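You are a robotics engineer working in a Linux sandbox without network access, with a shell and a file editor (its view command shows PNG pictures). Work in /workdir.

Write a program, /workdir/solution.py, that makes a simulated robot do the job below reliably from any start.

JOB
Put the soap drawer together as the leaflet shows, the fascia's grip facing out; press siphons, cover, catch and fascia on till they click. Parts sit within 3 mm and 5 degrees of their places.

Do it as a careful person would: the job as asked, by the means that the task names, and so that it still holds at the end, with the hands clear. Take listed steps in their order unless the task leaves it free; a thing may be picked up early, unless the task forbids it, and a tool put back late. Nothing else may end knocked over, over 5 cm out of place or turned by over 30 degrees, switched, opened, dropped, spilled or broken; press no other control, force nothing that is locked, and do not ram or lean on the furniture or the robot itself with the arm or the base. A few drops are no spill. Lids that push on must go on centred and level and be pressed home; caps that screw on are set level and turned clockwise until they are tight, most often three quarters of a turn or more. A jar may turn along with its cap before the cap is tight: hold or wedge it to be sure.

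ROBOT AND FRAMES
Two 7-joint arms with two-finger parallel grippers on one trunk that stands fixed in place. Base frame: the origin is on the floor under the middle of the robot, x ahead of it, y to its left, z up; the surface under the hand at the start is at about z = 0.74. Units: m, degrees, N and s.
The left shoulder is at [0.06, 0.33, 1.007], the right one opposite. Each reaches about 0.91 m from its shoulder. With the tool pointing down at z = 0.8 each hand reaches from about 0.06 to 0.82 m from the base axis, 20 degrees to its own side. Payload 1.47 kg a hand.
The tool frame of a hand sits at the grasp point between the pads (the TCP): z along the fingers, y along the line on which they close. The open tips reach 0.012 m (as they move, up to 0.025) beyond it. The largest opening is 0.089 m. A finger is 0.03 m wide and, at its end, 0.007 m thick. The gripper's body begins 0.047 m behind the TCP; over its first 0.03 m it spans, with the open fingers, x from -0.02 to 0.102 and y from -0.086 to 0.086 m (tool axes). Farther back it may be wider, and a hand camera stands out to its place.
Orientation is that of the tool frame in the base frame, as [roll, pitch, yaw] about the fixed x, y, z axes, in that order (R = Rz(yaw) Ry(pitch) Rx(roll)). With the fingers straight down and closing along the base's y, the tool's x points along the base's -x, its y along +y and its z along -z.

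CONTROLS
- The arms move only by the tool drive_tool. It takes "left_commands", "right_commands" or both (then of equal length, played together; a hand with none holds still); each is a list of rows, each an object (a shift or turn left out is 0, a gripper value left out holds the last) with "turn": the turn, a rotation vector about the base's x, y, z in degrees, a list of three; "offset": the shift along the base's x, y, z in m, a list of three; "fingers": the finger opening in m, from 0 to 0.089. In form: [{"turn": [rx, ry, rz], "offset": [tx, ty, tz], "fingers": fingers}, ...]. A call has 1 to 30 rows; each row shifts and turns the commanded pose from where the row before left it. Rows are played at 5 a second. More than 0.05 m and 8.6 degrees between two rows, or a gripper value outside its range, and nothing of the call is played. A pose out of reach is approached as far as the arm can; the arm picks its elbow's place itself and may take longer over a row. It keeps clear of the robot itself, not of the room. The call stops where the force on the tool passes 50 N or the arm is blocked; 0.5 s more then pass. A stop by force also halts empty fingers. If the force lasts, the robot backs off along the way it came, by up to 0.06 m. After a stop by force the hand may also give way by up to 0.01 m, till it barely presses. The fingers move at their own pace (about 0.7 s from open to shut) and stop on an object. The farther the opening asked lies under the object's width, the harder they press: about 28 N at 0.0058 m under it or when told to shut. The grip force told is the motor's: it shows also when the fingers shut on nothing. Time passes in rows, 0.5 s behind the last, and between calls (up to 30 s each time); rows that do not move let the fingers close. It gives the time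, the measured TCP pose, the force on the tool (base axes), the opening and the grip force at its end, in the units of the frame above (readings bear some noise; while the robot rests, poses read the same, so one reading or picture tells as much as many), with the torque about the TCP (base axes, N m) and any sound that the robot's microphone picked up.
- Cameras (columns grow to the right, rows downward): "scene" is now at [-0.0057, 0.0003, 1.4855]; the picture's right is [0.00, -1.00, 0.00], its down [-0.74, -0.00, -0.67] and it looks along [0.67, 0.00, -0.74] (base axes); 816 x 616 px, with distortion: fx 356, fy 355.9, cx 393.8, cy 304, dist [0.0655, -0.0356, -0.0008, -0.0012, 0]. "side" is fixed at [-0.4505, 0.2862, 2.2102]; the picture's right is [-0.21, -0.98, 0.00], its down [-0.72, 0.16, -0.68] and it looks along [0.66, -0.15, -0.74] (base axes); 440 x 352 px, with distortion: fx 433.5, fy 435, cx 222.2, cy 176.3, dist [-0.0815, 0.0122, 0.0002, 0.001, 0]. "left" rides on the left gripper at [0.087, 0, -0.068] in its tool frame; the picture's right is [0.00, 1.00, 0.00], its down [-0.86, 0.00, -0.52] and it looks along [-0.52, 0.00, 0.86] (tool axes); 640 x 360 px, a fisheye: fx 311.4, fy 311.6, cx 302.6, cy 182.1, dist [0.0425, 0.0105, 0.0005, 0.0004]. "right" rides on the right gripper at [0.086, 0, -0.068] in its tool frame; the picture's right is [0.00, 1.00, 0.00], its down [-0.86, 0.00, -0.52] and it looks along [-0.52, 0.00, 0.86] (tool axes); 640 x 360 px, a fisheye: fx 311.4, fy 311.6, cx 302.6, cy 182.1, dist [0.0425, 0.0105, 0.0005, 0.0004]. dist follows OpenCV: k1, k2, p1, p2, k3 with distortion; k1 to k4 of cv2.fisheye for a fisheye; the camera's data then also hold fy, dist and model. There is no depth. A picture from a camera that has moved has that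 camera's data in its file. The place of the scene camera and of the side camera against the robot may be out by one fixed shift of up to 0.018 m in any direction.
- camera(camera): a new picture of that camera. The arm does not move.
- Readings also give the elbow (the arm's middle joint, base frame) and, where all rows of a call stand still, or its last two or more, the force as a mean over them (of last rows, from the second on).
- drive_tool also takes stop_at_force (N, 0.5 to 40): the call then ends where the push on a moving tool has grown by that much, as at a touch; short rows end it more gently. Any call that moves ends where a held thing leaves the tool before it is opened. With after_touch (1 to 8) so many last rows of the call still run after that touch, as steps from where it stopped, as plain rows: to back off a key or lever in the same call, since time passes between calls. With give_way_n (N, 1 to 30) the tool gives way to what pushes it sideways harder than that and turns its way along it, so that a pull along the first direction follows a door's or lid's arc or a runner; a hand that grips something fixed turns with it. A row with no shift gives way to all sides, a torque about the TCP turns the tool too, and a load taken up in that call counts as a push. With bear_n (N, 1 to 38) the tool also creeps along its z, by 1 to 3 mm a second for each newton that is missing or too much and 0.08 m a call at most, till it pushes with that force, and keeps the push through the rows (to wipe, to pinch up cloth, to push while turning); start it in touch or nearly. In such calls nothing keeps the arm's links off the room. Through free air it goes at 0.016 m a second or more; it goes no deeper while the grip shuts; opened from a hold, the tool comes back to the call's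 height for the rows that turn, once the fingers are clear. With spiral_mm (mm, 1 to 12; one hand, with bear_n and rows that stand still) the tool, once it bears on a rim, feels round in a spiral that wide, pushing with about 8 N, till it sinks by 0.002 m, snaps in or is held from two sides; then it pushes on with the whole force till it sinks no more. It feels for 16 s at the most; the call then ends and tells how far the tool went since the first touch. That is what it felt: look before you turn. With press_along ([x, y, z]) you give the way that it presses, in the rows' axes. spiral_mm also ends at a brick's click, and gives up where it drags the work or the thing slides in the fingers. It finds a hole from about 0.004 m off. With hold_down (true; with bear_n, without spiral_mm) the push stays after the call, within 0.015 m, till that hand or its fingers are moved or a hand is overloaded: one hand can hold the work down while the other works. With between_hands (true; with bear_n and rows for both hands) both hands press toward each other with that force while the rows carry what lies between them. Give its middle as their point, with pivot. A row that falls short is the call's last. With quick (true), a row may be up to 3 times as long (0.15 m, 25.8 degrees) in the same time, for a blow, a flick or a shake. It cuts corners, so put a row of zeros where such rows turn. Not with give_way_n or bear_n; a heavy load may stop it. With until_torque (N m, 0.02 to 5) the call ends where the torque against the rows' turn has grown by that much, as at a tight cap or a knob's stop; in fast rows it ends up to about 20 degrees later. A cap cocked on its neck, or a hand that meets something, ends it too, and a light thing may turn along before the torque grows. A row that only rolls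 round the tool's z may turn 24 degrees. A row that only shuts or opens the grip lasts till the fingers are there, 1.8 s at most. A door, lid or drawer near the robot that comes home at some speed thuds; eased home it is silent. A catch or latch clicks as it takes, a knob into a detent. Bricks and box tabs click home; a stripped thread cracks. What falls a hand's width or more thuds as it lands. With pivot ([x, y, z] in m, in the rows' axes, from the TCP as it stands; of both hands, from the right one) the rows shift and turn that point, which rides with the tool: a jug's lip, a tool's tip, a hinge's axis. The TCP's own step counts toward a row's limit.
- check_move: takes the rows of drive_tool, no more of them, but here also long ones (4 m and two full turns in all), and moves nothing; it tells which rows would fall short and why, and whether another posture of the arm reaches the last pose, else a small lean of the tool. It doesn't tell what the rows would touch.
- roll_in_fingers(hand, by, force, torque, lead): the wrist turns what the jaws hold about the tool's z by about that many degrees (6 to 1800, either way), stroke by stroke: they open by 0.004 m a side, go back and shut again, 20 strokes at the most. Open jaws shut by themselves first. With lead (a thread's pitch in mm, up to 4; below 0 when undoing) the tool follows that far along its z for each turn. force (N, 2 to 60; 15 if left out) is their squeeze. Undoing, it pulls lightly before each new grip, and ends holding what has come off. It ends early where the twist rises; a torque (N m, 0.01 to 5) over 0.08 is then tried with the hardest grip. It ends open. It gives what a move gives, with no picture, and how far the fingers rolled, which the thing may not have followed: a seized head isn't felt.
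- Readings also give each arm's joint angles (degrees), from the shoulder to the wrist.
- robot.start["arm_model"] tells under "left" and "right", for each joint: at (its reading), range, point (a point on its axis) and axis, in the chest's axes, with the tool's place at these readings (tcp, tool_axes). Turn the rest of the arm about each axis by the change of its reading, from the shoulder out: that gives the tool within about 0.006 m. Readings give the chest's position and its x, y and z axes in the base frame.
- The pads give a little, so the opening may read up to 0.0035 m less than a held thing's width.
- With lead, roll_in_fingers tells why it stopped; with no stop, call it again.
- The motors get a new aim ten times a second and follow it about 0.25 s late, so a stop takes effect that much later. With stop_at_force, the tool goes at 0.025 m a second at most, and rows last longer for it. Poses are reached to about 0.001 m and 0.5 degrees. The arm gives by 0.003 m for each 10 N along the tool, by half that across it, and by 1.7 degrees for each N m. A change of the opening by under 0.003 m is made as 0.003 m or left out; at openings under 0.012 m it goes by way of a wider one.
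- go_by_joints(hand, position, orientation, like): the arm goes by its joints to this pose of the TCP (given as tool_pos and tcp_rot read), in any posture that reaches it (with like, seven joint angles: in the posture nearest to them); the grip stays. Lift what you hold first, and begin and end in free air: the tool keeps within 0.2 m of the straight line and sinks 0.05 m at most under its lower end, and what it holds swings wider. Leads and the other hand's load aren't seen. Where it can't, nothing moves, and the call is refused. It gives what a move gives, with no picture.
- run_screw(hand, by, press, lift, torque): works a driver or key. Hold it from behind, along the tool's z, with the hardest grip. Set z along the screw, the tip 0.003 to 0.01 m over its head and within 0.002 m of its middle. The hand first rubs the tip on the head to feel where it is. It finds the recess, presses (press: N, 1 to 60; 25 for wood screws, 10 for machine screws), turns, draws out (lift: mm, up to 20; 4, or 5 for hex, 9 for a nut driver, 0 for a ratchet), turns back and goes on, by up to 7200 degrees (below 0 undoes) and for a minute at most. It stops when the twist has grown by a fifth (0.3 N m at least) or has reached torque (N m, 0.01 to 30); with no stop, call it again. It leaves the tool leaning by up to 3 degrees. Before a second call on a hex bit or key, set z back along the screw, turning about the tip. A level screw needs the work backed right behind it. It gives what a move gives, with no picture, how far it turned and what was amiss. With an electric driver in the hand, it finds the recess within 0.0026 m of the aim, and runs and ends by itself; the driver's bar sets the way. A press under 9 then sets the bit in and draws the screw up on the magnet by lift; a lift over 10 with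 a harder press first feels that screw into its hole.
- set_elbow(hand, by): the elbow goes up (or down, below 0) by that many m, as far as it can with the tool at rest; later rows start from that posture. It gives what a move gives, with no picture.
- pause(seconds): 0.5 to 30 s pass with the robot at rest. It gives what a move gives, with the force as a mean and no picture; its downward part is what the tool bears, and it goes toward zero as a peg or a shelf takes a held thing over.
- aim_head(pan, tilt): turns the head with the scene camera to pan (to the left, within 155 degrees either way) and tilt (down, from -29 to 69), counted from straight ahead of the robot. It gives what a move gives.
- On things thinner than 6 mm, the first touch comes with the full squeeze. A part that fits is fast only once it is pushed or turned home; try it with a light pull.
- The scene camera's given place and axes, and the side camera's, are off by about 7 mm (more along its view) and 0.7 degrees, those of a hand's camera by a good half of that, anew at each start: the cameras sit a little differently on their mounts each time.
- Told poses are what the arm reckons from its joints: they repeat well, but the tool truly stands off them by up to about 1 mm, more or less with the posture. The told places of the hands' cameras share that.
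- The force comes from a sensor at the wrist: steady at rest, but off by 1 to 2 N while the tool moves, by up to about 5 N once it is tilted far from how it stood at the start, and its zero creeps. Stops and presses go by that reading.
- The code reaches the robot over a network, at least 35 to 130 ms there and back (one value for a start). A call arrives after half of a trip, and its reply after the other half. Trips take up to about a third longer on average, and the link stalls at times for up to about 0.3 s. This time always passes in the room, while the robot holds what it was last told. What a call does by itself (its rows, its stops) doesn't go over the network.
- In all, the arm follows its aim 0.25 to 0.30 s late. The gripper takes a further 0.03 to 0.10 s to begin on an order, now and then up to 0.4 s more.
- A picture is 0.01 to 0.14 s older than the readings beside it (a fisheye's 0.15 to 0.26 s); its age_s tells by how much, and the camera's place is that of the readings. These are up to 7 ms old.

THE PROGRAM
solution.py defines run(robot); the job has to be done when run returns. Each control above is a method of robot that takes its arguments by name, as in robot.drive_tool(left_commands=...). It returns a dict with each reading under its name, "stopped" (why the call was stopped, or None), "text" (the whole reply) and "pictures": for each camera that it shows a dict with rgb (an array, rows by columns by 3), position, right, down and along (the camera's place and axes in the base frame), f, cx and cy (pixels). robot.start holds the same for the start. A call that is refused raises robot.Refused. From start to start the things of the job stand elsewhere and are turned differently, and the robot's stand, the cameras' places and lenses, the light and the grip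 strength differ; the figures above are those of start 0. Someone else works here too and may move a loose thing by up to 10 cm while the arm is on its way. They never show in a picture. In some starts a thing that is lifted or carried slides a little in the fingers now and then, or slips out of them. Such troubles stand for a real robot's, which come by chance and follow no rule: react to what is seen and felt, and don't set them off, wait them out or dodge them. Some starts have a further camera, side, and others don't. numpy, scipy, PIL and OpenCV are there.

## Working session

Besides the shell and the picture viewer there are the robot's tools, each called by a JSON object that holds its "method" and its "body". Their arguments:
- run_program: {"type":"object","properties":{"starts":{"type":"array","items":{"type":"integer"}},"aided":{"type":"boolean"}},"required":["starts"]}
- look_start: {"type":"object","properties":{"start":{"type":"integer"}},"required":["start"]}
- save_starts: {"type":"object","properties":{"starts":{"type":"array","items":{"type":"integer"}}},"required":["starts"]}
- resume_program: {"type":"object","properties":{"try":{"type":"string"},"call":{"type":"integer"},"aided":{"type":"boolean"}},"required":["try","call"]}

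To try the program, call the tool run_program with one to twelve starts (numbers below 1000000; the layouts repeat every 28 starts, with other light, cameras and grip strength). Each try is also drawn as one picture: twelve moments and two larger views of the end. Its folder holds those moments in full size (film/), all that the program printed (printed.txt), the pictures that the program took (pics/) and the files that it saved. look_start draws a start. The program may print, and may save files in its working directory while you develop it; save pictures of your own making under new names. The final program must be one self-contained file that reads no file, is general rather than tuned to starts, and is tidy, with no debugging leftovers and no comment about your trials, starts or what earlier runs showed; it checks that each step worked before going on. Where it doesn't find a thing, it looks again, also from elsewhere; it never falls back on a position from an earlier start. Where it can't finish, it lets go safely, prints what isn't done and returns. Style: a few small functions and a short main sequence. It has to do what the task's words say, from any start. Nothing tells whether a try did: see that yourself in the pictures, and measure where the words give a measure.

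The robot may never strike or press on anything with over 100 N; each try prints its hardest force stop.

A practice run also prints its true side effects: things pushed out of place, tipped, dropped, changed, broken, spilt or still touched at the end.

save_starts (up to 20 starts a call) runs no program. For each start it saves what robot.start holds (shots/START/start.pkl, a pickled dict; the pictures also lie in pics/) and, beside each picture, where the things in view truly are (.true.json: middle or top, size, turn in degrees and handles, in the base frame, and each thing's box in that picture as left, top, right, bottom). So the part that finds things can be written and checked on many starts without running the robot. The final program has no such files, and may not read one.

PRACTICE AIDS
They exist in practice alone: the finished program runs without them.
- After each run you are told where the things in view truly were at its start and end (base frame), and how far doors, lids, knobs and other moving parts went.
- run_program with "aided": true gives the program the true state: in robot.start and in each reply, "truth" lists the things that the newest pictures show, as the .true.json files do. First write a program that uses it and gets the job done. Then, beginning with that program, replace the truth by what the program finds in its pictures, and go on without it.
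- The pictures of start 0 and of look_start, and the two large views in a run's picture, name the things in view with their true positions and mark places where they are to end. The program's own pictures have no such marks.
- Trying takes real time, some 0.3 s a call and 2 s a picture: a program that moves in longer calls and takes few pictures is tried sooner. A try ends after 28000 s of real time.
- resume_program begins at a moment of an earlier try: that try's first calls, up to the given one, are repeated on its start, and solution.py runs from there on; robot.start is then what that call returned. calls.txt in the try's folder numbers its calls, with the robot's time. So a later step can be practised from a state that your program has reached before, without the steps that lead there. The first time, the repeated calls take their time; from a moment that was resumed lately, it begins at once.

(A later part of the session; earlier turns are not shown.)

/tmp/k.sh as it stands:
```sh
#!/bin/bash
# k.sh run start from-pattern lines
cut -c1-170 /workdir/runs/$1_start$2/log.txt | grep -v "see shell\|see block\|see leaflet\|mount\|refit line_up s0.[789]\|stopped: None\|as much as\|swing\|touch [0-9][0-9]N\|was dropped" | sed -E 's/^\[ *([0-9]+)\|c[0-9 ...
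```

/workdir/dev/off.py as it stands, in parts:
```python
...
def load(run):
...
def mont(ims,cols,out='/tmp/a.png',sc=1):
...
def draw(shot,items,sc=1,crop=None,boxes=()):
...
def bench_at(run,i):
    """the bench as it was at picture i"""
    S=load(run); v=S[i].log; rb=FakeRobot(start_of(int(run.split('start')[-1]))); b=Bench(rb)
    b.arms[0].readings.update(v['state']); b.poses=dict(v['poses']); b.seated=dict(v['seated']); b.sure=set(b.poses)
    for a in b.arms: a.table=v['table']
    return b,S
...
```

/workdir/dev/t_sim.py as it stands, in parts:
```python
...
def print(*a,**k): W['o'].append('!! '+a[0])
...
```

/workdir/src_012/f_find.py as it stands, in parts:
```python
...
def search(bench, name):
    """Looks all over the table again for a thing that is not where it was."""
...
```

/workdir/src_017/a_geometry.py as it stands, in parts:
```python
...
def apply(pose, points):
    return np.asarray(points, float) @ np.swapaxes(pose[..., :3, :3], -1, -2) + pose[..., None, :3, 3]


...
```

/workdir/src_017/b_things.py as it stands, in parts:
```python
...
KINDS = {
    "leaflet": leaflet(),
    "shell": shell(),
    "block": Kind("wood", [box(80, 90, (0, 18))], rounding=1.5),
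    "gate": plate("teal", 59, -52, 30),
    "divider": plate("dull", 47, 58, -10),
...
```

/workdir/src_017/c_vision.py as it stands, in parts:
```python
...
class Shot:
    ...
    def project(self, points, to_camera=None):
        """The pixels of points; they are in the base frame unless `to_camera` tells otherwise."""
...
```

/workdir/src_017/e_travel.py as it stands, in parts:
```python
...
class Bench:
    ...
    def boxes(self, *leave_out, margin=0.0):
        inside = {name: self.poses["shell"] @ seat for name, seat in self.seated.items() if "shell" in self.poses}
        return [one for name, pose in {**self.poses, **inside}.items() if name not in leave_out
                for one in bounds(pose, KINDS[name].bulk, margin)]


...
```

{"method": "run_program", "body": {"starts": [110,113,115,116,130,131,132,133,134,135], "aided": true}}

```text
start 110: the program ran to its end; ended at 1402 s after 757 calls; force stops 0; side effects: none; picture: runs/018_start110/film.png
truly, at the start (base frame, m): soap drawer shell middle [0.594, -0.002, 0.766], turned -168.0 degrees; liquid gate middle [0.63, 0.245, 0.778], turned -69.0 degrees; prewash divider middle [0.671, 0.261, 0.778], turned -69.0 degrees; blue siphon middle [0.805, 0.125, 0.75], turned -120.0 degrees; green siphon middle [0.415, -0.031, 0.752], turned -22.0 degrees; softener cover middle [0.558, -0.319, 0.753], turned 52.0 degrees; release catch middle [0.571, -0.22, 0.749], turned -101.0 degrees; drawer fascia middle [0.782, 0.289, 0.751], turned 104.0 degrees; soap drawer leaflet middle [0.832, -0.168, 0.873], turned -93.0 degrees
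truly, at the end (base frame, m): soap drawer shell middle [0.606, 0.0, 0.766], turned -168.0 degrees; liquid gate middle [0.666, -0.03, 0.778], turned -168.0 degrees; prewash divider middle [0.55, -0.014, 0.778], turned -168.0 degrees; blue siphon middle [0.592, 0.038, 0.767], turned -2.0 degrees; green siphon middle [0.612, -0.054, 0.767], turned 116.0 degrees; softener cover middle [0.558, -0.319, 0.753], turned 52.0 degrees; release catch middle [0.571, -0.22, 0.749], turned -101.0 degrees; drawer fascia middle [0.782, 0.289, 0.751], turned 104.0 degrees; soap drawer leaflet middle [0.832, -0.168, 0.873], turned -93.0 degrees; slotted block middle [0.651, 0.25, 0.749], turned 22.0 degrees
Trying again, as the fingers missed the blue siphon.
Trying again, as the blue siphon slipped out of the fingers.
Trying again, as the gate was dropped for practice.
Trying again, as the gate does not settle over its seat.
Trying again, as the fingers missed the gate.
Trying again, as the fingers missed the gate.
Trying again, as the fingers missed the gate.
Trying again, as the gate slipped out of the fingers.
Trying again, as the gate did not end in its seat.
Trying again, as the gate did not end in its seat.
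Stopping, as the gate could not be put in place.
Not home: gate, cover, catch, fascia

start 113: the program ran to its end; ended at 1791 s after 929 calls; force stops 0; side effects: none; picture: runs/018_start113/film.png
truly, at the start (base frame, m): soap drawer shell middle [0.695, 0.05, 0.766], turned -150.0 degrees; liquid gate middle [0.542, 0.285, 0.778], turned -60.0 degrees; prewash divider middle [0.58, 0.307, 0.778], turned -60.0 degrees; blue siphon middle [0.72, 0.388, 0.75], turned -27.0 degrees; green siphon middle [0.694, -0.229, 0.752], turned 177.0 degrees; softener cover middle [0.574, -0.219, 0.753], turned -118.0 degrees; release catch middle [0.477, 0.043, 0.749], turned 16.0 degrees; drawer fascia middle [0.908, 0.33, 0.751], turned -21.0 degrees
truly, at the end (base frame, m): soap drawer shell middle [0.42, -0.08, 0.766], turned -119.0 degrees; liquid gate middle [0.482, -0.055, 0.778], turned 61.0 degrees; prewash divider middle [0.393, -0.132, 0.778], turned -119.0 degrees; green siphon middle [0.464, -0.112, 0.767], turned -136.0 degrees; softener cover middle [0.381, -0.066, 0.797], turned 61.0 degrees; release catch middle [0.511, -0.138, 0.791], turned 61.0 degrees; drawer fascia middle [0.323, -0.026, 0.782], turned -119.0 degrees; slotted block middle [0.561, 0.296, 0.749], turned 30.0 degrees
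Trying again, as the divider was dropped for practice.
Trying again, as the fingers missed the divider.
Trying again, as the fingers missed the divider.
Trying again, as the fingers missed the divider.
Trying again, as the cover was dropped for practice.
Trying again, as the catch is not where it was.
Trying again, as the catch is not where it was.
The soap drawer is together.

start 115: the program ran to its end; ended at 1147 s after 604 calls; force stops 1, the hardest at 50 N; side effects: none; picture: runs/018_start115/film.png
truly, at the start (base frame, m): soap drawer shell middle [0.516, 0.068, 0.766], turned 66.0 degrees; liquid gate middle [0.592, 0.283, 0.778], turned -109.0 degrees; prewash divider middle [0.633, 0.269, 0.778], turned -109.0 degrees; blue siphon middle [0.643, 0.397, 0.75], turned 125.0 degrees; green siphon middle [0.453, -0.18, 0.752], turned -118.0 degrees; softener cover middle [0.622, -0.172, 0.753], turned -69.0 degrees; release catch middle [0.586, -0.332, 0.749], turned -27.0 degrees; drawer fascia middle [0.817, 0.316, 0.751], turned -40.0 degrees; slotted block middle [0.612, 0.276, 0.749], turned -19.0 degrees
truly, at the end (base frame, m): soap drawer shell middle [0.525, 0.066, 0.766], turned 67.0 degrees; liquid gate middle [0.465, 0.034, 0.778], turned 67.0 degrees; prewash divider middle [0.546, 0.119, 0.778], turned 67.0 degrees; green siphon middle [0.477, 0.092, 0.767], turned -98.0 degrees; softener cover middle [0.565, 0.055, 0.797], turned 67.0 degrees; release catch middle [0.429, 0.113, 0.791], turned -113.0 degrees; drawer fascia middle [0.627, 0.021, 0.782], turned 67.0 degrees; slotted block middle [0.612, 0.276, 0.749], turned -19.0 degrees
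Trying again, as the divider was dropped for practice.
Trying again, as the gate was dropped for practice.
Trying again, as the fingers missed the gate.
Trying again, as the cover was dropped for practice.
The soap drawer is together.

start 116: the program ran to its end; ended at 835 s after 478 calls; force stops 0; side effects: none; picture: runs/018_start116/film.png
truly, at the start (base frame, m): soap drawer shell middle [0.519, -0.038, 0.766], turned 152.0 degrees; liquid gate middle [0.578, 0.24, 0.778], turned -111.0 degrees; prewash divider middle [0.619, 0.225, 0.778], turned -111.0 degrees; blue siphon middle [0.736, 0.251, 0.75], turned -22.0 degrees; green siphon middle [0.492, -0.23, 0.752], turned 98.0 degrees; softener cover middle [0.726, -0.109, 0.753], turned -147.0 degrees; release catch middle [0.708, -0.243, 0.749], turned 91.0 degrees; drawer fascia middle [0.768, 0.074, 0.751], turned 67.0 degrees; slotted block middle [0.599, 0.232, 0.749], turned -21.0 degrees
truly, at the end (base frame, m): soap drawer shell middle [0.525, -0.032, 0.766], turned 152.0 degrees; liquid gate middle [0.551, -0.094, 0.778], turned 152.0 degrees; prewash divider middle [0.473, -0.007, 0.778], turned 152.0 degrees; green siphon middle [0.494, -0.077, 0.767], turned 166.0 degrees; softener cover middle [0.539, 0.007, 0.797], turned 152.0 degrees; release catch middle [0.469, -0.124, 0.791], turned -28.0 degrees; drawer fascia middle [0.577, 0.066, 0.782], turned 152.0 degrees
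Trying again, as the catch was dropped for practice.
The soap drawer is together.

start 130: the program ran to its end; ended at 1410 s after 718 calls; force stops 0; side effects: none; picture: runs/018_start130/film.png
truly, at the start (base frame, m): soap drawer shell middle [0.522, 0.023, 0.766], turned 2.0 degrees; liquid gate middle [0.689, 0.284, 0.778], turned -128.0 degrees; prewash divider middle [0.723, 0.256, 0.778], turned -128.0 degrees; blue siphon middle [0.693, 0.148, 0.75], turned -25.0 degrees; green siphon middle [0.775, 0.046, 0.752], turned 79.0 degrees; softener cover middle [0.719, -0.13, 0.753], turned -137.0 degrees; release catch middle [0.555, -0.181, 0.749], turned -106.0 degrees; drawer fascia middle [0.559, 0.272, 0.751], turned 86.0 degrees; slotted block middle [0.706, 0.27, 0.749], turned -38.0 degrees
truly, at the end (base frame, m): soap drawer shell middle [0.524, 0.016, 0.766], turned 3.0 degrees; liquid gate middle [0.562, 0.167, 0.76], turned -63.0 degrees; prewash divider middle [0.582, 0.021, 0.778], turned -177.0 degrees; blue siphon middle [0.532, -0.023, 0.767], turned -163.0 degrees; green siphon middle [0.528, 0.071, 0.767], turned -40.0 degrees; softener cover middle [0.719, -0.13, 0.753], turned -137.0 degrees; release catch middle [0.555, -0.181, 0.749], turned -106.0 degrees; drawer fascia middle [0.559, 0.273, 0.751], turned 86.0 degrees; slotted block middle [0.705, 0.27, 0.749], turned -38.0 degrees
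Trying again, as the blue siphon was dropped for practice.
Trying again, as the gate was dropped for practice.
Trying again, as there is no way to take the gate.
Trying again, as there is no way to take the gate.
Trying again, as there is no way to take the gate.
Trying again, as there is no way to take the gate.
Trying again, as there is no way to take the gate.
Trying again, as there is no way to take the gate.
Trying again, as there is no way to take the gate.
Trying again, as there is no way to take the gate.
Trying again, as there is no way to take the gate.
Trying again, as there is no way to take the gate.
Trying again, as there is no way to take the gate.
Trying again, as there is no way to take the gate.
Trying again, as there is no way to take the gate.
Trying again, as there is no way to take the gate.
Trying again, as there is no way to take the gate.
Trying again, as there is no way to take the gate.
Stopping, as the gate could not be put in place.
Not home: gate, cover, catch, fascia

start 131: the program ran to its end; ended at 1161 s after 664 calls; force stops 0; side effects: none; picture: runs/018_start131/film.png
truly, at the start (base frame, m): soap drawer shell middle [0.51, -0.05, 0.766], turned 118.0 degrees; liquid gate middle [0.589, 0.239, 0.778], turned -84.0 degrees; prewash divider middle [0.633, 0.244, 0.778], turned -84.0 degrees; blue siphon middle [0.53, 0.158, 0.75], turned -172.0 degrees; green siphon middle [0.711, -0.145, 0.752], turned -48.0 degrees; softener cover middle [0.738, -0.038, 0.753], turned 95.0 degrees; release catch middle [0.525, -0.264, 0.749], turned -37.0 degrees; drawer fascia middle [0.774, 0.25, 0.751], turned 89.0 degrees; slotted block middle [0.611, 0.242, 0.749], turned 6.0 degrees
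truly, at the end (base frame, m): soap drawer shell middle [0.516, -0.053, 0.766], turned 118.0 degrees; prewash divider middle [0.412, 0.122, 0.743], turned -31.0 degrees; blue siphon middle [0.549, -0.029, 0.767], turned 107.0 degrees; green siphon middle [0.466, -0.073, 0.767], turned 135.0 degrees; softener cover middle [0.738, -0.038, 0.753], turned 95.0 degrees; release catch middle [0.525, -0.264, 0.749], turned -37.0 degrees; drawer fascia middle [0.774, 0.25, 0.751], turned 89.0 degrees; slotted block middle [0.611, 0.242, 0.749], turned 6.0 degrees
Trying again, as the divider was dropped for practice.
Trying again, as the divider slipped out of the fingers.
Trying again, as the fingers missed the divider.
Trying again, as the fingers missed the divider.
Trying again, as the divider does not sit in the fingers as it should.
Trying again, as the fingers missed the divider.
Trying again, as the fingers missed the divider.
Trying again, as the fingers missed the divider.
Trying again, as the fingers missed the divider.
Trying again, as the divider did not end in its seat.
Trying again, as the fingers missed the divider.
Stopping, as the divider could not be put in place.
Not home: divider, gate, cover, catch, fascia

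start 132: the program ran to its end; ended at 1050 s after 534 calls; force stops 0; side effects: none; picture: runs/018_start132/film.png
truly, at the start (base frame, m): soap drawer shell middle [0.619, 0.108, 0.766], turned -87.0 degrees; liquid gate middle [0.603, 0.409, 0.778], turned -75.0 degrees; prewash divider middle [0.645, 0.42, 0.778], turned -75.0 degrees; blue siphon middle [0.598, 0.277, 0.75], turned 33.0 degrees; green siphon middle [0.642, -0.025, 0.752], turned 85.0 degrees; softener cover middle [0.74, -0.083, 0.753], turned 97.0 degrees; release catch middle [0.702, -0.238, 0.749], turned -117.0 degrees; drawer fascia middle [0.901, 0.272, 0.751], turned 15.0 degrees; slotted block middle [0.624, 0.415, 0.749], turned 15.0 degrees
truly, at the end (base frame, m): soap drawer shell middle [0.414, 0.091, 0.766], turned -86.0 degrees; liquid gate middle [0.453, 0.146, 0.778], turned -86.0 degrees; prewash divider middle [0.419, 0.034, 0.778], turned -86.0 degrees; blue siphon middle [0.374, 0.083, 0.767], turned -75.0 degrees; green siphon middle [0.468, 0.089, 0.767], turned 108.0 degrees; softener cover middle [0.373, 0.083, 0.797], turned 94.0 degrees; release catch middle [0.521, 0.092, 0.791], turned 93.0 degrees; drawer fascia middle [0.303, 0.084, 0.782], turned -86.0 degrees; slotted block middle [0.624, 0.415, 0.749], turned 15.0 degrees
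Trying again, as the blue siphon slipped out of the fingers.
Trying again, as the divider did not end in its seat.
The soap drawer is together.

start 133: the program ran to its end; ended at 2637 s after 1368 calls; force stops 0; side effects: none; picture: runs/018_start133/film.png
truly, at the start (base frame, m): soap drawer shell middle [0.552, 0.164, 0.766], turned 90.0 degrees; liquid gate middle [0.659, 0.329, 0.778], turned -65.0 degrees; prewash divider middle [0.699, 0.348, 0.778], turned -65.0 degrees; blue siphon middle [0.563, 0.361, 0.75], turned 113.0 degrees; green siphon middle [0.539, -0.082, 0.752], turned -146.0 degrees; softener cover middle [0.781, 0.152, 0.753], turned 84.0 degrees; release catch middle [0.585, -0.154, 0.749], turned 60.0 degrees; drawer fascia middle [0.847, 0.324, 0.751], turned 80.0 degrees
truly, at the end (base frame, m): soap drawer shell middle [0.557, 0.16, 0.766], turned 90.0 degrees; liquid gate middle [0.515, 0.108, 0.778], turned 90.0 degrees; prewash divider middle [0.556, 0.217, 0.778], turned -91.0 degrees; blue siphon middle [0.597, 0.165, 0.767], turned 75.0 degrees; green siphon middle [0.503, 0.166, 0.767], turned 53.0 degrees; softener cover middle [0.599, 0.165, 0.797], turned 90.0 degrees; release catch middle [0.45, 0.166, 0.791], turned -90.0 degrees; drawer fascia middle [0.669, 0.159, 0.782], turned 90.0 degrees; slotted block middle [0.553, 0.326, 0.749], turned 2.0 degrees
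Trying again, as the divider was dropped for practice.
Trying again, as the fingers missed the divider.
Trying again, as the cover was dropped for practice.
Trying again, as the catch did not end in its seat.
Trying again, as the gate does not go into its seat.
Trying again, as the gate does not go into its seat.
Trying again, as the fingers missed the divider.
Trying again, as the fingers missed the divider.
Trying again, as the fascia was dropped for practice.
The soap drawer is together.

start 134: the program ran to its end; ended at 1579 s after 814 calls; force stops 0; side effects: none; picture: runs/018_start134/film.png
truly, at the start (base frame, m): soap drawer shell middle [0.685, 0.007, 0.766], turned -116.0 degrees; liquid gate middle [0.682, 0.33, 0.778], turned -110.0 degrees; prewash divider middle [0.723, 0.315, 0.778], turned -110.0 degrees; blue siphon middle [0.534, 0.179, 0.75], turned 143.0 degrees; green siphon middle [0.45, 0.112, 0.752], turned 86.0 degrees; softener cover middle [0.518, -0.335, 0.753], turned 40.0 degrees; release catch middle [0.597, -0.212, 0.749], turned -37.0 degrees; drawer fascia middle [0.892, 0.261, 0.751], turned 9.0 degrees; slotted block middle [0.702, 0.323, 0.749], turned -20.0 degrees
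truly, at the end (base frame, m): soap drawer shell middle [0.515, -0.068, 0.766], turned -65.0 degrees; liquid gate middle [0.532, -0.003, 0.778], turned -65.0 degrees; prewash divider middle [0.542, -0.12, 0.778], turned -65.0 degrees; green siphon middle [0.567, -0.051, 0.767], turned -137.0 degrees; softener cover middle [0.48, -0.091, 0.797], turned 115.0 degrees; release catch middle [0.615, -0.029, 0.791], turned 114.0 degrees; drawer fascia middle [0.414, -0.114, 0.782], turned -66.0 degrees
Trying again, as the green siphon did not end in its seat.
Trying again, as the green siphon is not where it was.
Trying again, as the fingers missed the green siphon.
Trying again, as the fingers missed the green siphon.
Trying again, as the divider was dropped for practice.
Trying again, as the shell is not where it was.
Trying again, as the fascia was dropped for practice.
The soap drawer is together.

start 135: the program ran to its end; ended at 1089 s after 624 calls; force stops 0; side effects: none; picture: runs/018_start135/film.png
truly, at the start (base frame, m): soap drawer shell middle [0.637, 0.122, 0.766], turned 108.0 degrees; liquid gate middle [0.512, 0.316, 0.778], turned -77.0 degrees; prewash divider middle [0.555, 0.325, 0.778], turned -77.0 degrees; blue siphon middle [0.39, 0.08, 0.75], turned 15.0 degrees; green siphon middle [0.502, -0.365, 0.752], turned 59.0 degrees; softener cover middle [0.715, -0.267, 0.753], turned 39.0 degrees; release catch middle [0.423, -0.27, 0.749], turned -136.0 degrees; drawer fascia middle [0.825, 0.389, 0.751], turned 2.0 degrees; slotted block middle [0.533, 0.321, 0.749], turned 13.0 degrees; soap drawer leaflet middle [0.916, -0.063, 0.873], turned -89.0 degrees
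truly, at the end (base frame, m): soap drawer shell middle [0.558, 0.014, 0.766], turned 139.0 degrees; liquid gate middle [0.57, -0.053, 0.778], turned 139.0 degrees; prewash divider middle [0.513, 0.05, 0.778], turned 139.0 degrees; green siphon middle [0.518, -0.023, 0.767], turned -146.0 degrees; softener cover middle [0.581, 0.049, 0.797], turned 139.0 degrees; release catch middle [0.483, -0.063, 0.791], turned -42.0 degrees; drawer fascia middle [0.632, 0.097, 0.782], turned 139.0 degrees; slotted block middle [0.533, 0.321, 0.749], turned 13.0 degrees
Trying again, as the green siphon was dropped for practice.
Trying again, as the divider was dropped for practice.
Trying again, as the cover did not end in its seat.
Trying again, as the right hand did not arrive: stopped in row 8 (right hand): the force on the tool changed by as much as was asked; the commanded pose now lies on the row's line, as far along as the tool got.
Trying again, as the right hand did not arrive: it fell short.
The soap drawer is together.
```

```bash
cd /workdir; /tmp/k.sh 018 110 "DROPPED gate" 150 | cut -c1-160 | grep -v "poor hold\|see cover\|see catch\|see fascia" | head -80
```

```text
638 p50 DROPPED gate (657.2 174.6 156.9 | 173.1 -8.7 -43.9)
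666 p53 see gate s0.38/0.68 t0 (629.9 244.9 39) y110 sure true(626 258 33 y-159 t90)
674 p54 see gate s0.29/0.59 t0 (627.7 254.2 39) y109 sure true(626 258 33 y-159 t90)
682 p55 see ANY gate s0.31/0.25 t84 | s0.29/0.23 t11 | s0.24/0.18 t138 | s0.23/0.17 t14 (624.7 261.7 43) y-15 sure true(626 258 33 y-159 t90)
708 p56 see ANY gate s0.68/0.62 t90 (625.5 260.0 33) y162 sure true(626 258 33 y-159 t90)
708 p56 INSERT gate l c3.1 lean 35>55 w6 g1.6 at(658,-28)
754 p58 hold gate w6.7 s 0.23 d [-9.8 -0.2 6.8] [ 0.9 0. -0.8] est(658 -28 84 t0) true(670 -26 96 y-168 t13)
758 p59 hold gate w6.7 s 0.47 d [-6.4 -0.5 4.5] [ 1. 0.1 -0.5] est(657 -27 100 t1) true(669 -26 108 y-169 t12)
762 p59 touch 7N True z 121.8 from goal [ 0.8 0.1 35.3] 
765 p60 hold gate w6.7 s 0.27 d [-9.5 -0.4 6.7] [0.8 0. 0.1] est(657 -28 92 t1) true(669 -26 104 y-169 t13)
769 p60 touch 7N True z 121.0 from goal [-1.5 0.7 30.6] 
773 p61 hold gate w7.3 s 0.30 d [-2.3 -0.7 2.3] [ 0.9 -0.4 -0.1] est(659 -28 105 t0) true(671 -26 109 y-167 t14)
776 p62 hold gate w6.7 s 0.38 d [-3. -0.8 2.1] [ 0.7 0. -0.5] est(660 -27 96 t0) true(672 -26 100 y-168 t14)
780 p62 touch 7N True z 122.2 from goal [ 1.5 -0.3 39.8] 
783 p63 hold gate w7.3 s 0.34 d [-6.4 -0.3 4.5] [ 0.4 0. -0.7] est(661 -29 92 t0) true(673 -26 101 y-168 t15)
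787 p63 touch 7N True z 120.8 from goal [ 0.6 -1.3 33.9] 
791 p64 hold gate w7.3 s 0.29 d [ 0.1 -0.1 -0.1] [ 0.5 0. -0. ] est(663 -29 105 t1) true(675 -26 106 y-167 t16)
794 p65 hold gate w7.3 s 0.36 d [ 0. -0.5 -0.1] [ 0.6 -0. -0. ] est(662 -28 96 t0) true(675 -25 97 y-167 t15)
797 p65 touch 7N True z 120.5 from goal [-0.1 0.9 41.7] 
801 p66 hold gate w7.3 s 0.33 d [-0.6 -0.1 -0.3] [ 0.4 0.2 -0.1] est(663 -30 96 t0) true(676 -26 98 y-167 t16)
804 p66 touch 7N True z 120.3 from goal [-1. -2.5 41.1] 
808 p67 hold gate w7.3 s 0.34 d [-9.6 -0. 6.6] [ 0.9 0. -0.4] est(665 -29 85 t0) true(678 -26 98 y-167 t17)
811 p68 hold gate w7.3 s 0.37 d [-0.7 -0.4 -0. ] [ 0.2 -0. 0. ] est(666 -29 108 t0) true(679 -26 110 y-168 t16)
814 p69 hold gate w7.3 s 0.47 d [-12.9 0. 8.9] [ 0.5 0.2 -0.5] est(666 -29 81 t0) true(679 -26 98 y-167 t17)
817 p70 hold gate w7.3 s 0.48 d [-6.2 -0.4 4.5] [ 2. 0.1 -1.4] est(666 -29 104 t0) true(679 -26 113 y-167 t17)
817 p70 !! Failed: the gate does not settle over its seat
825 p70 touch 6N True z 87.6 left 24.8 
825 p70 !! Failed: something is in the way of the gate
826 p70 touch 4N True z 83.2 left 32.7 
858 p73 see gate [] true(622 262 47 y-160 t90)
866 p74 see gate s0.21/0.51 t0 (650.0 270.9 39) y-159 sure true(652 272 21 y20 t88)
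877 p75 see ANY gate s0.52/0.46 t89 (652.8 274.2 21) y-160 sure true(652 272 21 y20 t88)
877 p75 INSERT gate l c2.1 lean 27>62 w28 g0.7 at(665,-29)
909 p76 left drive_tool stopped: stopped in row 1 (left hand): the held thing left the tool; the commanded pose is now the measured one 
909 p76 !! Failed: the fingers missed the gate
928 p79 see gate s0.85/0.85 t89 (652.6 269.2 21) y-144 sure true(652 268 21 y36 t88)
936 p80 see gate s0.67/0.97 t89 (652.5 269.3 21) y-144 sure true(652 268 21 y36 t88)
936 p80 INSERT gate l c2.6 lean 44>45 w28 g1.1 at(666,-29)
949 p81 !! Failed: the fingers missed the gate
981 p84 see gate s0.86/0.86 t89 (652.6 267.0 21) y-141 sure true(653 266 21 y38 t88)
988 p85 see gate s0.64/0.94 t89 (652.5 267.2 21) y-142 sure true(653 266 21 y38 t88)
988 p85 INSERT gate l c4.6 lean 44>45 w28 g1.1 at(666,-30)
1002 p86 !! Failed: the fingers missed the gate
1033 p89 see gate s0.85/0.85 t89 (653.3 266.3 21) y-141 sure true(653 265 21 y39 t88)
1041 p90 see gate s0.68/0.98 t89 (653.2 266.5 21) y-141 sure true(653 265 21 y39 t88)
1041 p90 DRAG gate left (653.0 267.0 48.3 | 180.0 -0.0 -23.9) [0. 0.] [-169. 18.1]
1052 p90 touch 4N True z 47.3 left 24.0 
1062 p91 see gate [] sure true(594 286 15 y37 t108)
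1070 p92 see gate [] sure true(594 286 15 y37 t108)
1081 p93 see ANY gate s0.77/0.71 t107 (593.5 287.3 15) y-143 sure true(594 286 15 y37 t108)
1102 p94 see ANY gate s0.71/0.71 t107 (593.5 287.7 15) y-143 sure true(594 286 15 y37 t108)
1102 p94 MOVE gate l c3.6 lean 33>15 w28 g0.4 at(345,120)
1139 p95 touch 3N True z 28.8 left 5.0 
1148 p95 !! Failed: the gate slipped out of the fingers (409.6 120.6 102.6 | 179.8 -15.2 0.0) (419.5 -590.5 239.9 | -180.0 0.2 -0.1)
1176 p98 see gate s0.71/0.71 t90 (396.2 192.9 3) y100 sure true(394 192 3 y-82 t88)
1184 p99 see gate s0.58/0.88 t90 (396.4 193.2 3) y98 sure true(394 192 3 y-82 t88)
1184 p99 INSERT gate l c2.2 lean 28>62 w28 g0.7 at(665,-29)
1197 p100 touch 3N True z 26.9 left 3.8 
1208 p101 hold gate w28.0 s 0.36 d [-1.6 -0.5 0.2] [-0.1 1.8 0. ] est(666 -29 94 t1) true(665 -30 93 y-168 t2)
1215 p101 touch 5N True z 79.9 from goal [ 0.2 -0.2 0.1] 
1220 p102 DONE gate DOUBT true(666 -30 38 y-168 t1) true(606 0 26 y-168 t0)
1231 p103 refit sits s0.29 [0.2 0.6 0.3] [-0. 0.3 -0.1]
1243 p104 refit sits s0.31 [0.5 0.7 0.7] [ 0.1 -0.2 0.1]
1243 p104 SITS gate False true(666 -30 38 y-168 t1) true(606 0 26 y-168 t0)
1243 p104 !! Failed: the gate did not end in its seat
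1266 p107 see gate s0.72/0.72 t0 (665.5 -28.8 39) y12 sure true(666 -30 38 y-168 t1)
1278 p108 see gate s0.47/0.77 t0 (666.0 -28.8 39) y12 sure true(666 -30 38 y-168 t1)
1278 p108 INSERT gate r c0.8 lean 0>0 w28 g0.0 at(666,-29)
1302 p110 hold gate w28.0 s 0.30 d [-0. -0.3 0.7] [ 0.1 -0.5 0.5] est(665 -29 94 t0) true(665 -30 94 y-168 t1)
1310 p110 touch 5N True z 81.4 from goal [ 0.4 0.1 -0.3] 
1314 p111 DONE gate DOUBT true(666 -30 38 y-168 t0) true(606 0 26 y-168 t0)
1318 p112 refit sits s0.28 [0.2 0. 0.9] [0.1 0.1 0.1]
1330 p113 refit sits s0.29 [-0.5 -0.2 -0.3] [-0.1 0.4 0. ]
1330 p113 SITS gate False true(666 -30 38 y-168 t0) true(606 0 26 y-168 t0)
1330 p113 !! Failed: the gate did not end in its seat
1354 p116 see gate s0.65/0.65 t0 (665.8 -29.3 39) y12 sure true(666 -30 38 y-168 t0)
1366 p117 see gate s0.48/0.78 t0 (665.9 -29.3 39) y13 sure true(666 -30 38 y-168 t0)
1366 p117 INSERT gate r c0.8 lean 0>0 w28 g0.0 at(666,-29)
1390 p119 hold gate w28.0 s 0.31 d [ 0.3 -0.2 0.7] [-0.1 -0. 0.4] est(666 -29 95 t0) true(667 -30 95 y-168 t0)
1397 p119 touch 5N True z 81.6 from goal [ 0.2 0.8 -0.2] 
```

```bash
cd /workdir; /tmp/k.sh 018 131 "DROPPED divider" 150 | cut -c1-160 | grep -v "poor hold\|see cover\|see catch\|see fascia\|see gate" | head -80
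```

```text
398 p30 DROPPED divider (603.4 161.2 160.0 | 179.8 0.1 41.1)
423 p33 see divider s0.80/0.80 t90 (549.5 146.7 3) y72 sure true(547 148 3 y72 t88)
431 p34 see divider s0.70/1.00 t90 (549.3 146.8 3) y72 sure true(547 148 3 y72 t88)
431 p34 MOVE divider l c3.7 lean 15>15 w28 g0.4 at(375,120)
448 p35 touch 3N True z 26.6 left 4.6 
454 p35 !! Failed: the divider slipped out of the fingers (439.6 119.8 111.9 | -180.0 -14.7 0.5) (419.8 -590.0 239.9 | -179.9 0.4 -0.0)
479 p38 see divider s0.70/0.70 t90 (435.6 112.4 3) y65 sure true(433 114 3 y64 t88)
492 p39 see divider s0.52/0.82 t90 (432.4 114.1 3) y64 sure true(433 114 3 y64 t88)
492 p39 MOVE divider l c3.5 lean 15>15 w28 g0.4 at(375,120)
516 p40 touch 3N True z 26.4 left 4.4 
526 p40 touch 3N True z 28.8 left 3.3 
532 p41 see divider s0.76/1.06 t90 (409.6 119.6 3) y89 sure true(407 120 3 y89 t88)
532 p41 INSERT divider l c2.3 lean 35>55 w28 g0.9 at(487,-3)
544 p42 touch 3N True z 27.4 left 4.3 
546 p42 !! Failed: the fingers missed the divider
569 p45 see divider s0.74/0.74 t90 (406.3 120.0 3) y89 sure true(407 120 3 y89 t88)
582 p46 see divider s0.52/0.82 t90 (406.4 119.8 3) y89 sure true(407 120 3 y89 t88)
582 p46 INSERT divider l c2.9 lean 45>45 w28 g1.1 at(489,-3)
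596 p47 touch 3N True z 26.9 left 4.6 
598 p47 left drive_tool stopped: stopped in row 1 (left hand): the held thing left the tool; the commanded pose is now the measured one 
598 p47 !! Failed: the fingers missed the divider
623 p50 see divider s0.81/0.81 t90 (401.6 119.2 3) y67 sure true(402 119 3 y67 t88)
637 p51 see divider s0.53/0.83 t90 (401.7 119.2 3) y67 sure true(402 119 3 y67 t88)
637 p51 MOVE divider l c3.7 lean 15>15 w28 g0.4 at(350,103)
653 p52 touch 3N True z 26.3 left 4.3 
664 p52 touch 3N True z 28.8 left 2.9 
671 p53 see divider s0.69/0.99 t90 (378.9 117.8 3) y120 sure true(376 118 3 y120 t88)
671 p53 INSERT divider l c2.3 lean 35>55 w28 g0.9 at(487,-4)
683 p54 touch 3N True z 27.5 left 4.4 
693 p55 !! Failed: the divider does not sit in the fingers as it should
703 p55 touch 3N True z 29.4 left 3.6 
728 p58 see divider s0.67/0.67 t90 (375.4 118.0 3) y120 sure true(376 117 3 y120 t88)
740 p59 see divider s0.37/0.67 t90 (375.8 117.3 3) y121 sure true(376 117 3 y120 t88)
740 p59 INSERT divider l c2.5 lean 45>45 w28 g1.1 at(487,-3)
755 p60 touch 3N True z 26.9 left 4.6 
757 p60 !! Failed: the fingers missed the divider
781 p63 see divider s0.73/0.73 t90 (370.9 114.7 3) y101 sure true(371 114 3 y101 t88)
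794 p64 see divider s0.46/0.76 t90 (370.9 114.3 3) y101 sure true(371 114 3 y101 t88)
794 p64 INSERT divider l c2.6 lean 35>55 w28 g0.9 at(487,-4)
809 p65 touch 3N True z 27.6 left 4.5 
811 p65 !! Failed: the fingers missed the divider
834 p68 see divider s0.73/0.73 t90 (367.7 113.3 3) y93 sure true(368 113 3 y93 t88)
847 p69 see divider s0.51/0.81 t90 (367.8 113.2 3) y93 sure true(368 113 3 y93 t88)
847 p69 INSERT divider l c2.8 lean 45>45 w28 g1.1 at(487,-4)
861 p70 touch 3N True z 27.0 left 4.7 
863 p70 !! Failed: the fingers missed the divider
888 p73 see divider s0.82/0.82 t90 (361.7 113.4 3) y72 sure true(362 114 3 y72 t88)
901 p74 see divider s0.54/0.84 t90 (361.8 113.4 3) y72 sure true(362 114 3 y72 t88)
901 p74 DRAG divider right (362.0 113.0 30.3 | 180.0 0.0 -145.7) [0. 0.] [39.4 57.9]
920 p74 touch 4N True z 30.3 left 25.1 SNAP
936 p75 see divider s0.58/0.88 t90 (396.4 165.8 3) y67 sure true(394 167 3 y67 t88)
936 p75 INSERT divider l c2.5 lean 35>55 w28 g0.9 at(487,-4)
948 p76 touch 3N True z 27.5 left 4.4 
951 p76 !! Failed: the fingers missed the divider
979 p79 see divider s0.71/0.71 t90 (396.2 165.3 3) y68 sure true(394 167 3 y67 t88)
987 p80 see divider s0.58/0.88 t90 (396.5 165.8 3) y67 sure true(394 167 3 y67 t88)
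987 p80 INSERT divider l c4.2 lean 35>55 w28 g0.9 at(487,-3)
1000 p81 touch 3N True z 27.5 left 4.4 
1008 p81 !! Failed: the divider slipped out of the fingers (464.3 -15.0 135.7 | -145.7 46.3 -43.1) (420.3 -590.2 239.3 | 179.9 -0.3 -0.0)
1013 p82 DONE divider DOUBT true(403 58 3 y103 t88) true(516 -53 26 y118 t0)
1017 p83 refit sits s0.04 [-0. 0.4 0.7] [ 0.4 -0.2 -0.1]
1025 p84 refit sits s0.08 [-0.2 0.4 0.8] [-0.1 0.3 -0.1]
1025 p84 SITS divider False true(403 58 3 y103 t88) true(516 -53 26 y118 t0)
1025 p84 !! Failed: the divider did not end in its seat
1046 p87 see divider s0.67/0.67 t90 (401.6 58.3 3) y103 sure true(403 58 3 y103 t88)
1057 p88 see divider s0.51/0.81 t90 (405.7 59.0 3) y103 sure true(403 58 3 y103 t88)
1057 p88 DRAG divider left (406.0 59.0 30.3 | -180.0 0.0 98.1) [0. 0.] [23. 45.5]
1066 p88 touch 4N True z 31.3 left 26.1 
1073 p89 see divider s0.70/1.00 t90 (428.9 100.7 3) y103 sure true(426 101 3 y102 t88)
1073 p89 INSERT divider l c4.6 lean 35>55 w28 g0.9 at(487,-4)
1088 p90 touch 3N True z 27.8 left 4.7 
1090 p90 !! Failed: the fingers missed the divider
1113 p93 see divider s0.68/0.68 t90 (425.9 102.0 3) y103 sure true(426 101 3 y102 t88)
1126 p94 see divider s0.45/0.75 t90 (426.0 101.5 3) y102 sure true(426 101 3 y102 t88)
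1126 p94 MOVE divider l c3.7 lean 15>15 w28 g0.4 at(427,150)
1144 p95 touch 3N True z 26.4 left 4.4 
1158 p95 touch 3N True z 28.5 left 2.9 
1161 p95 !! Failed: the divider could not be put in place
1161 p95 seated ['green siphon', 'blue siphon']
1161 p95 END real 3042 cpu 243
```

```bash
cd /workdir; python3 - <<'EOF'
import glob,re,collections
R=collections.defaultdict(list)
for f in sorted(glob.glob('runs/01[2-8]_*/log.txt')):
    L=open(f).read().splitlines(); s=[]
    for l in L:
        m=re.search(r'refit sits s([\d.]+) \[(.*?)\] \[(.*?)\]',l)
        if m: s.append(float(m[1]))
        m=re.search(r'SITS (.*?) (True|False) (true\(.*?\))?',l)
        if m:
            if m[2]=='False' or len(s)>1: print(f[5:17],m[1],m[2],s,m[3] or '')
            if m[2]=='True': R[m[1]].append(s[-1])
            s=[]
for k,v in R.items(): v=sorted(v); print(k,len(v),v[:8],v[len(v)//2])
EOF
```

```text
012_start56/ divider True [0.38, 0.66] true(493 120 38 y-88 t0)
012_start56/ gate True [0.33, 0.7] true(455 8 38 y-88 t0)
012_start63/ divider True [0.34, 0.56] true(410 -92 38 y-110 t0)
012_start65/ divider True [0.38, 0.42] true(573 26 38 y-89 t0)
012_start70/ divider True [0.36, 0.54] true(537 342 38 y-119 t0)
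012_start73/ divider True [0.3, 0.63] true(518 109 38 y-115 t0)
012_start73/ gate True [0.36, 0.69] true(436 27 38 y-115 t0)
012_start77/ divider True [0.31, 0.54] true(561 217 38 y-90 t0)
013_start66/ green siphon True [0.35, 0.65] true(409 134 28 y-21 t0)
014_start84/ divider True [0.39, 0.77] 
014_start85/ divider True [0.34, 0.79] 
014_start86/ divider True [0.35, 0.55] 
014_start87/ gate True [0.25, 0.8] 
014_start93/ divider True [0.34, 0.68] 
014_start94/ blue siphon False [0.33, 0.38] 
015_start100 divider True [0.38, 0.75] true(564 -16 38 y-95 t0)
015_start101 divider True [0.23, 0.78] true(584 113 38 y64 t0)
015_start101 divider False [0.1, 0.04] true(821 -334 3 y89 t88)
015_start103 cover False [0.02, 0.03] true(597 -25 65 y110 t0)
015_start105 blue siphon False [0.0, 0.0] true(590 215 22 y100 t0)
015_start105 blue siphon False [0.0, 0.0] true(556 104 14 y116 t90)
015_start106 divider True [0.39, 0.66] true(420 -143 38 y-115 t0)
015_start106 divider False [0.06, 0.06] true(810 -272 3 y-37 t88)
015_start106 gate False [0.0, 0.0] true(655 -363 3 y8 t88)
015_start107 divider True [0.38, 0.67] true(509 49 38 y-43 t0)
015_start107 gate False [0.12, 0.12] true(569 -49 22 y-47 t90)
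015_start107 divider False [0.03, 0.02] true(378 -135 3 y29 t88)
015_start107 divider True [0.35, 0.73] true(576 108 38 y140 t0)
015_start96/ divider False [0.07, 0.1] true(450 62 70 y-85 t51)
015_start98/ gate False [0.09, 0.07] true(621 425 56 y-121 t64)
015_start99/ divider False [0.04, 0.07] true(655 52 38 y150 t0)
015_start99/ gate False [0.0, 0.0] true(580 141 38 y151 t0)
015_start99/ divider False [0.02, 0.07] true(655 52 38 y150 t0)
015_start99/ gate False [0.0, 0.0] true(580 141 38 y151 t0)
015_start99/ divider False [0.05, 0.06] true(655 52 38 y150 t0)
016_start108 divider True [0.38, 0.53] true(482 57 38 y-77 t0)
016_start109 green siphon False [0.0, 0.0] true(600 -114 16 y-119 t90)
016_start110 divider True [0.26, 0.52] true(540 -16 38 y-168 t0)
016_start114 divider True [0.33, 0.56] true(416 272 38 y-85 t0)
016_start117 divider True [0.4, 0.7] true(549 54 38 y-74 t0)
017_start118 divider True [0.29, 0.62] 
017_start119 divider True [0.34, 0.73] 
017_start128 blue siphon False [0.09, 0.0] 
017_start129 gate True [0.25, 0.82] 
018_start110 divider True [0.37, 0.55] true(542 -13 38 y-168 t0)
018_start110 gate False [0.29, 0.31] true(666 -30 38 y-168 t1)
018_start110 gate False [0.28, 0.29] true(666 -30 38 y-168 t0)
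018_start131 divider False [0.04, 0.08] true(403 58 3 y103 t88)
018_start132 divider False [0.03, 0.06] true(361 138 7 y-76 t88)
018_start133 divider True [0.36, 0.44] true(554 220 38 y-90 t0)
018_start133 catch False [0.3, 0.0] true(491 98 17 y-88 t0)
018_start133 divider True [0.24, 0.51] true(558 217 38 y-89 t0)
018_start133 gate True [0.4, 0.86] true(513 110 38 y89 t0)
018_start133 divider True [0.28, 0.48] true(554 218 38 y-91 t0)
018_start134 green siphon False [0.0, 0.0] true(528 -21 22 y109 t0)
018_start134 gate True [0.4, 0.77] true(524 -8 38 y-65 t0)
018_start135 cover False [0.37, 0.35] true(577 42 62 y136 t11)
divider 67 [0.4, 0.4, 0.41, 0.41, 0.42, 0.42, 0.43, 0.44] 0.56
gate 60 [0.41, 0.41, 0.41, 0.42, 0.42, 0.44, 0.45, 0.45] 0.68
blue siphon 6 [0.3, 0.3, 0.35, 0.38, 0.47, 0.64] 0.38
green siphon 5 [0.39, 0.46, 0.5, 0.65, 0.83] 0.5
```

```bash
cd /workdir/dev; python3 - <<'EOF'
exec(open('/workdir/dev/off.py').read())
S=load('018_start131'); T=load('018_start110')
ims=[]
for SS,i,name in((S,42,'divider'),(S,47,'divider'),(T,100,'gate')):
    s=SS[i]; p=s.log['poses'][name]; k=KINDS[name]
    u,v=np.meshgrid(np.arange(-40,40,0.2),np.arange(80,-10,-0.2))
    y=3*np.sign(p[2,1])
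    px=s.project(apply(p,np.stack([u.ravel(),0*u.ravel()+y,v.ravel()],1))).reshape(*u.shape,2).astype(np.float32)
    im=cv2.remap(s.rgb,px[...,0],px[...,1],cv2.INTER_CUBIC)*1.5
    for z in(2.5,46,67.3): im[int((80-z)/0.2),::6]=(255,255,0)
    for x in(-14,14): im[::6,int((x+40)/0.2)]=(255,255,0)
    ims.append(im)
mont(ims,3,'/tmp/a.png')
ims=[draw(T[i],[(KINDS['gate'],T[i].log['poses']['shell']@T[i].log['seated']['gate'])],2,(400,360),bench_at('018_start110',i)[0].boxes('gate')) for i in(103,104,112)]
mont(ims,3,'/tmp/b.png')
a=cv2.imread('/tmp/a.png'); b=cv2.imread('/tmp/b.png'); cv2.imwrite('/tmp/a.png',np.vstack([a,b]))
EOF
```

```text
(no output)
```

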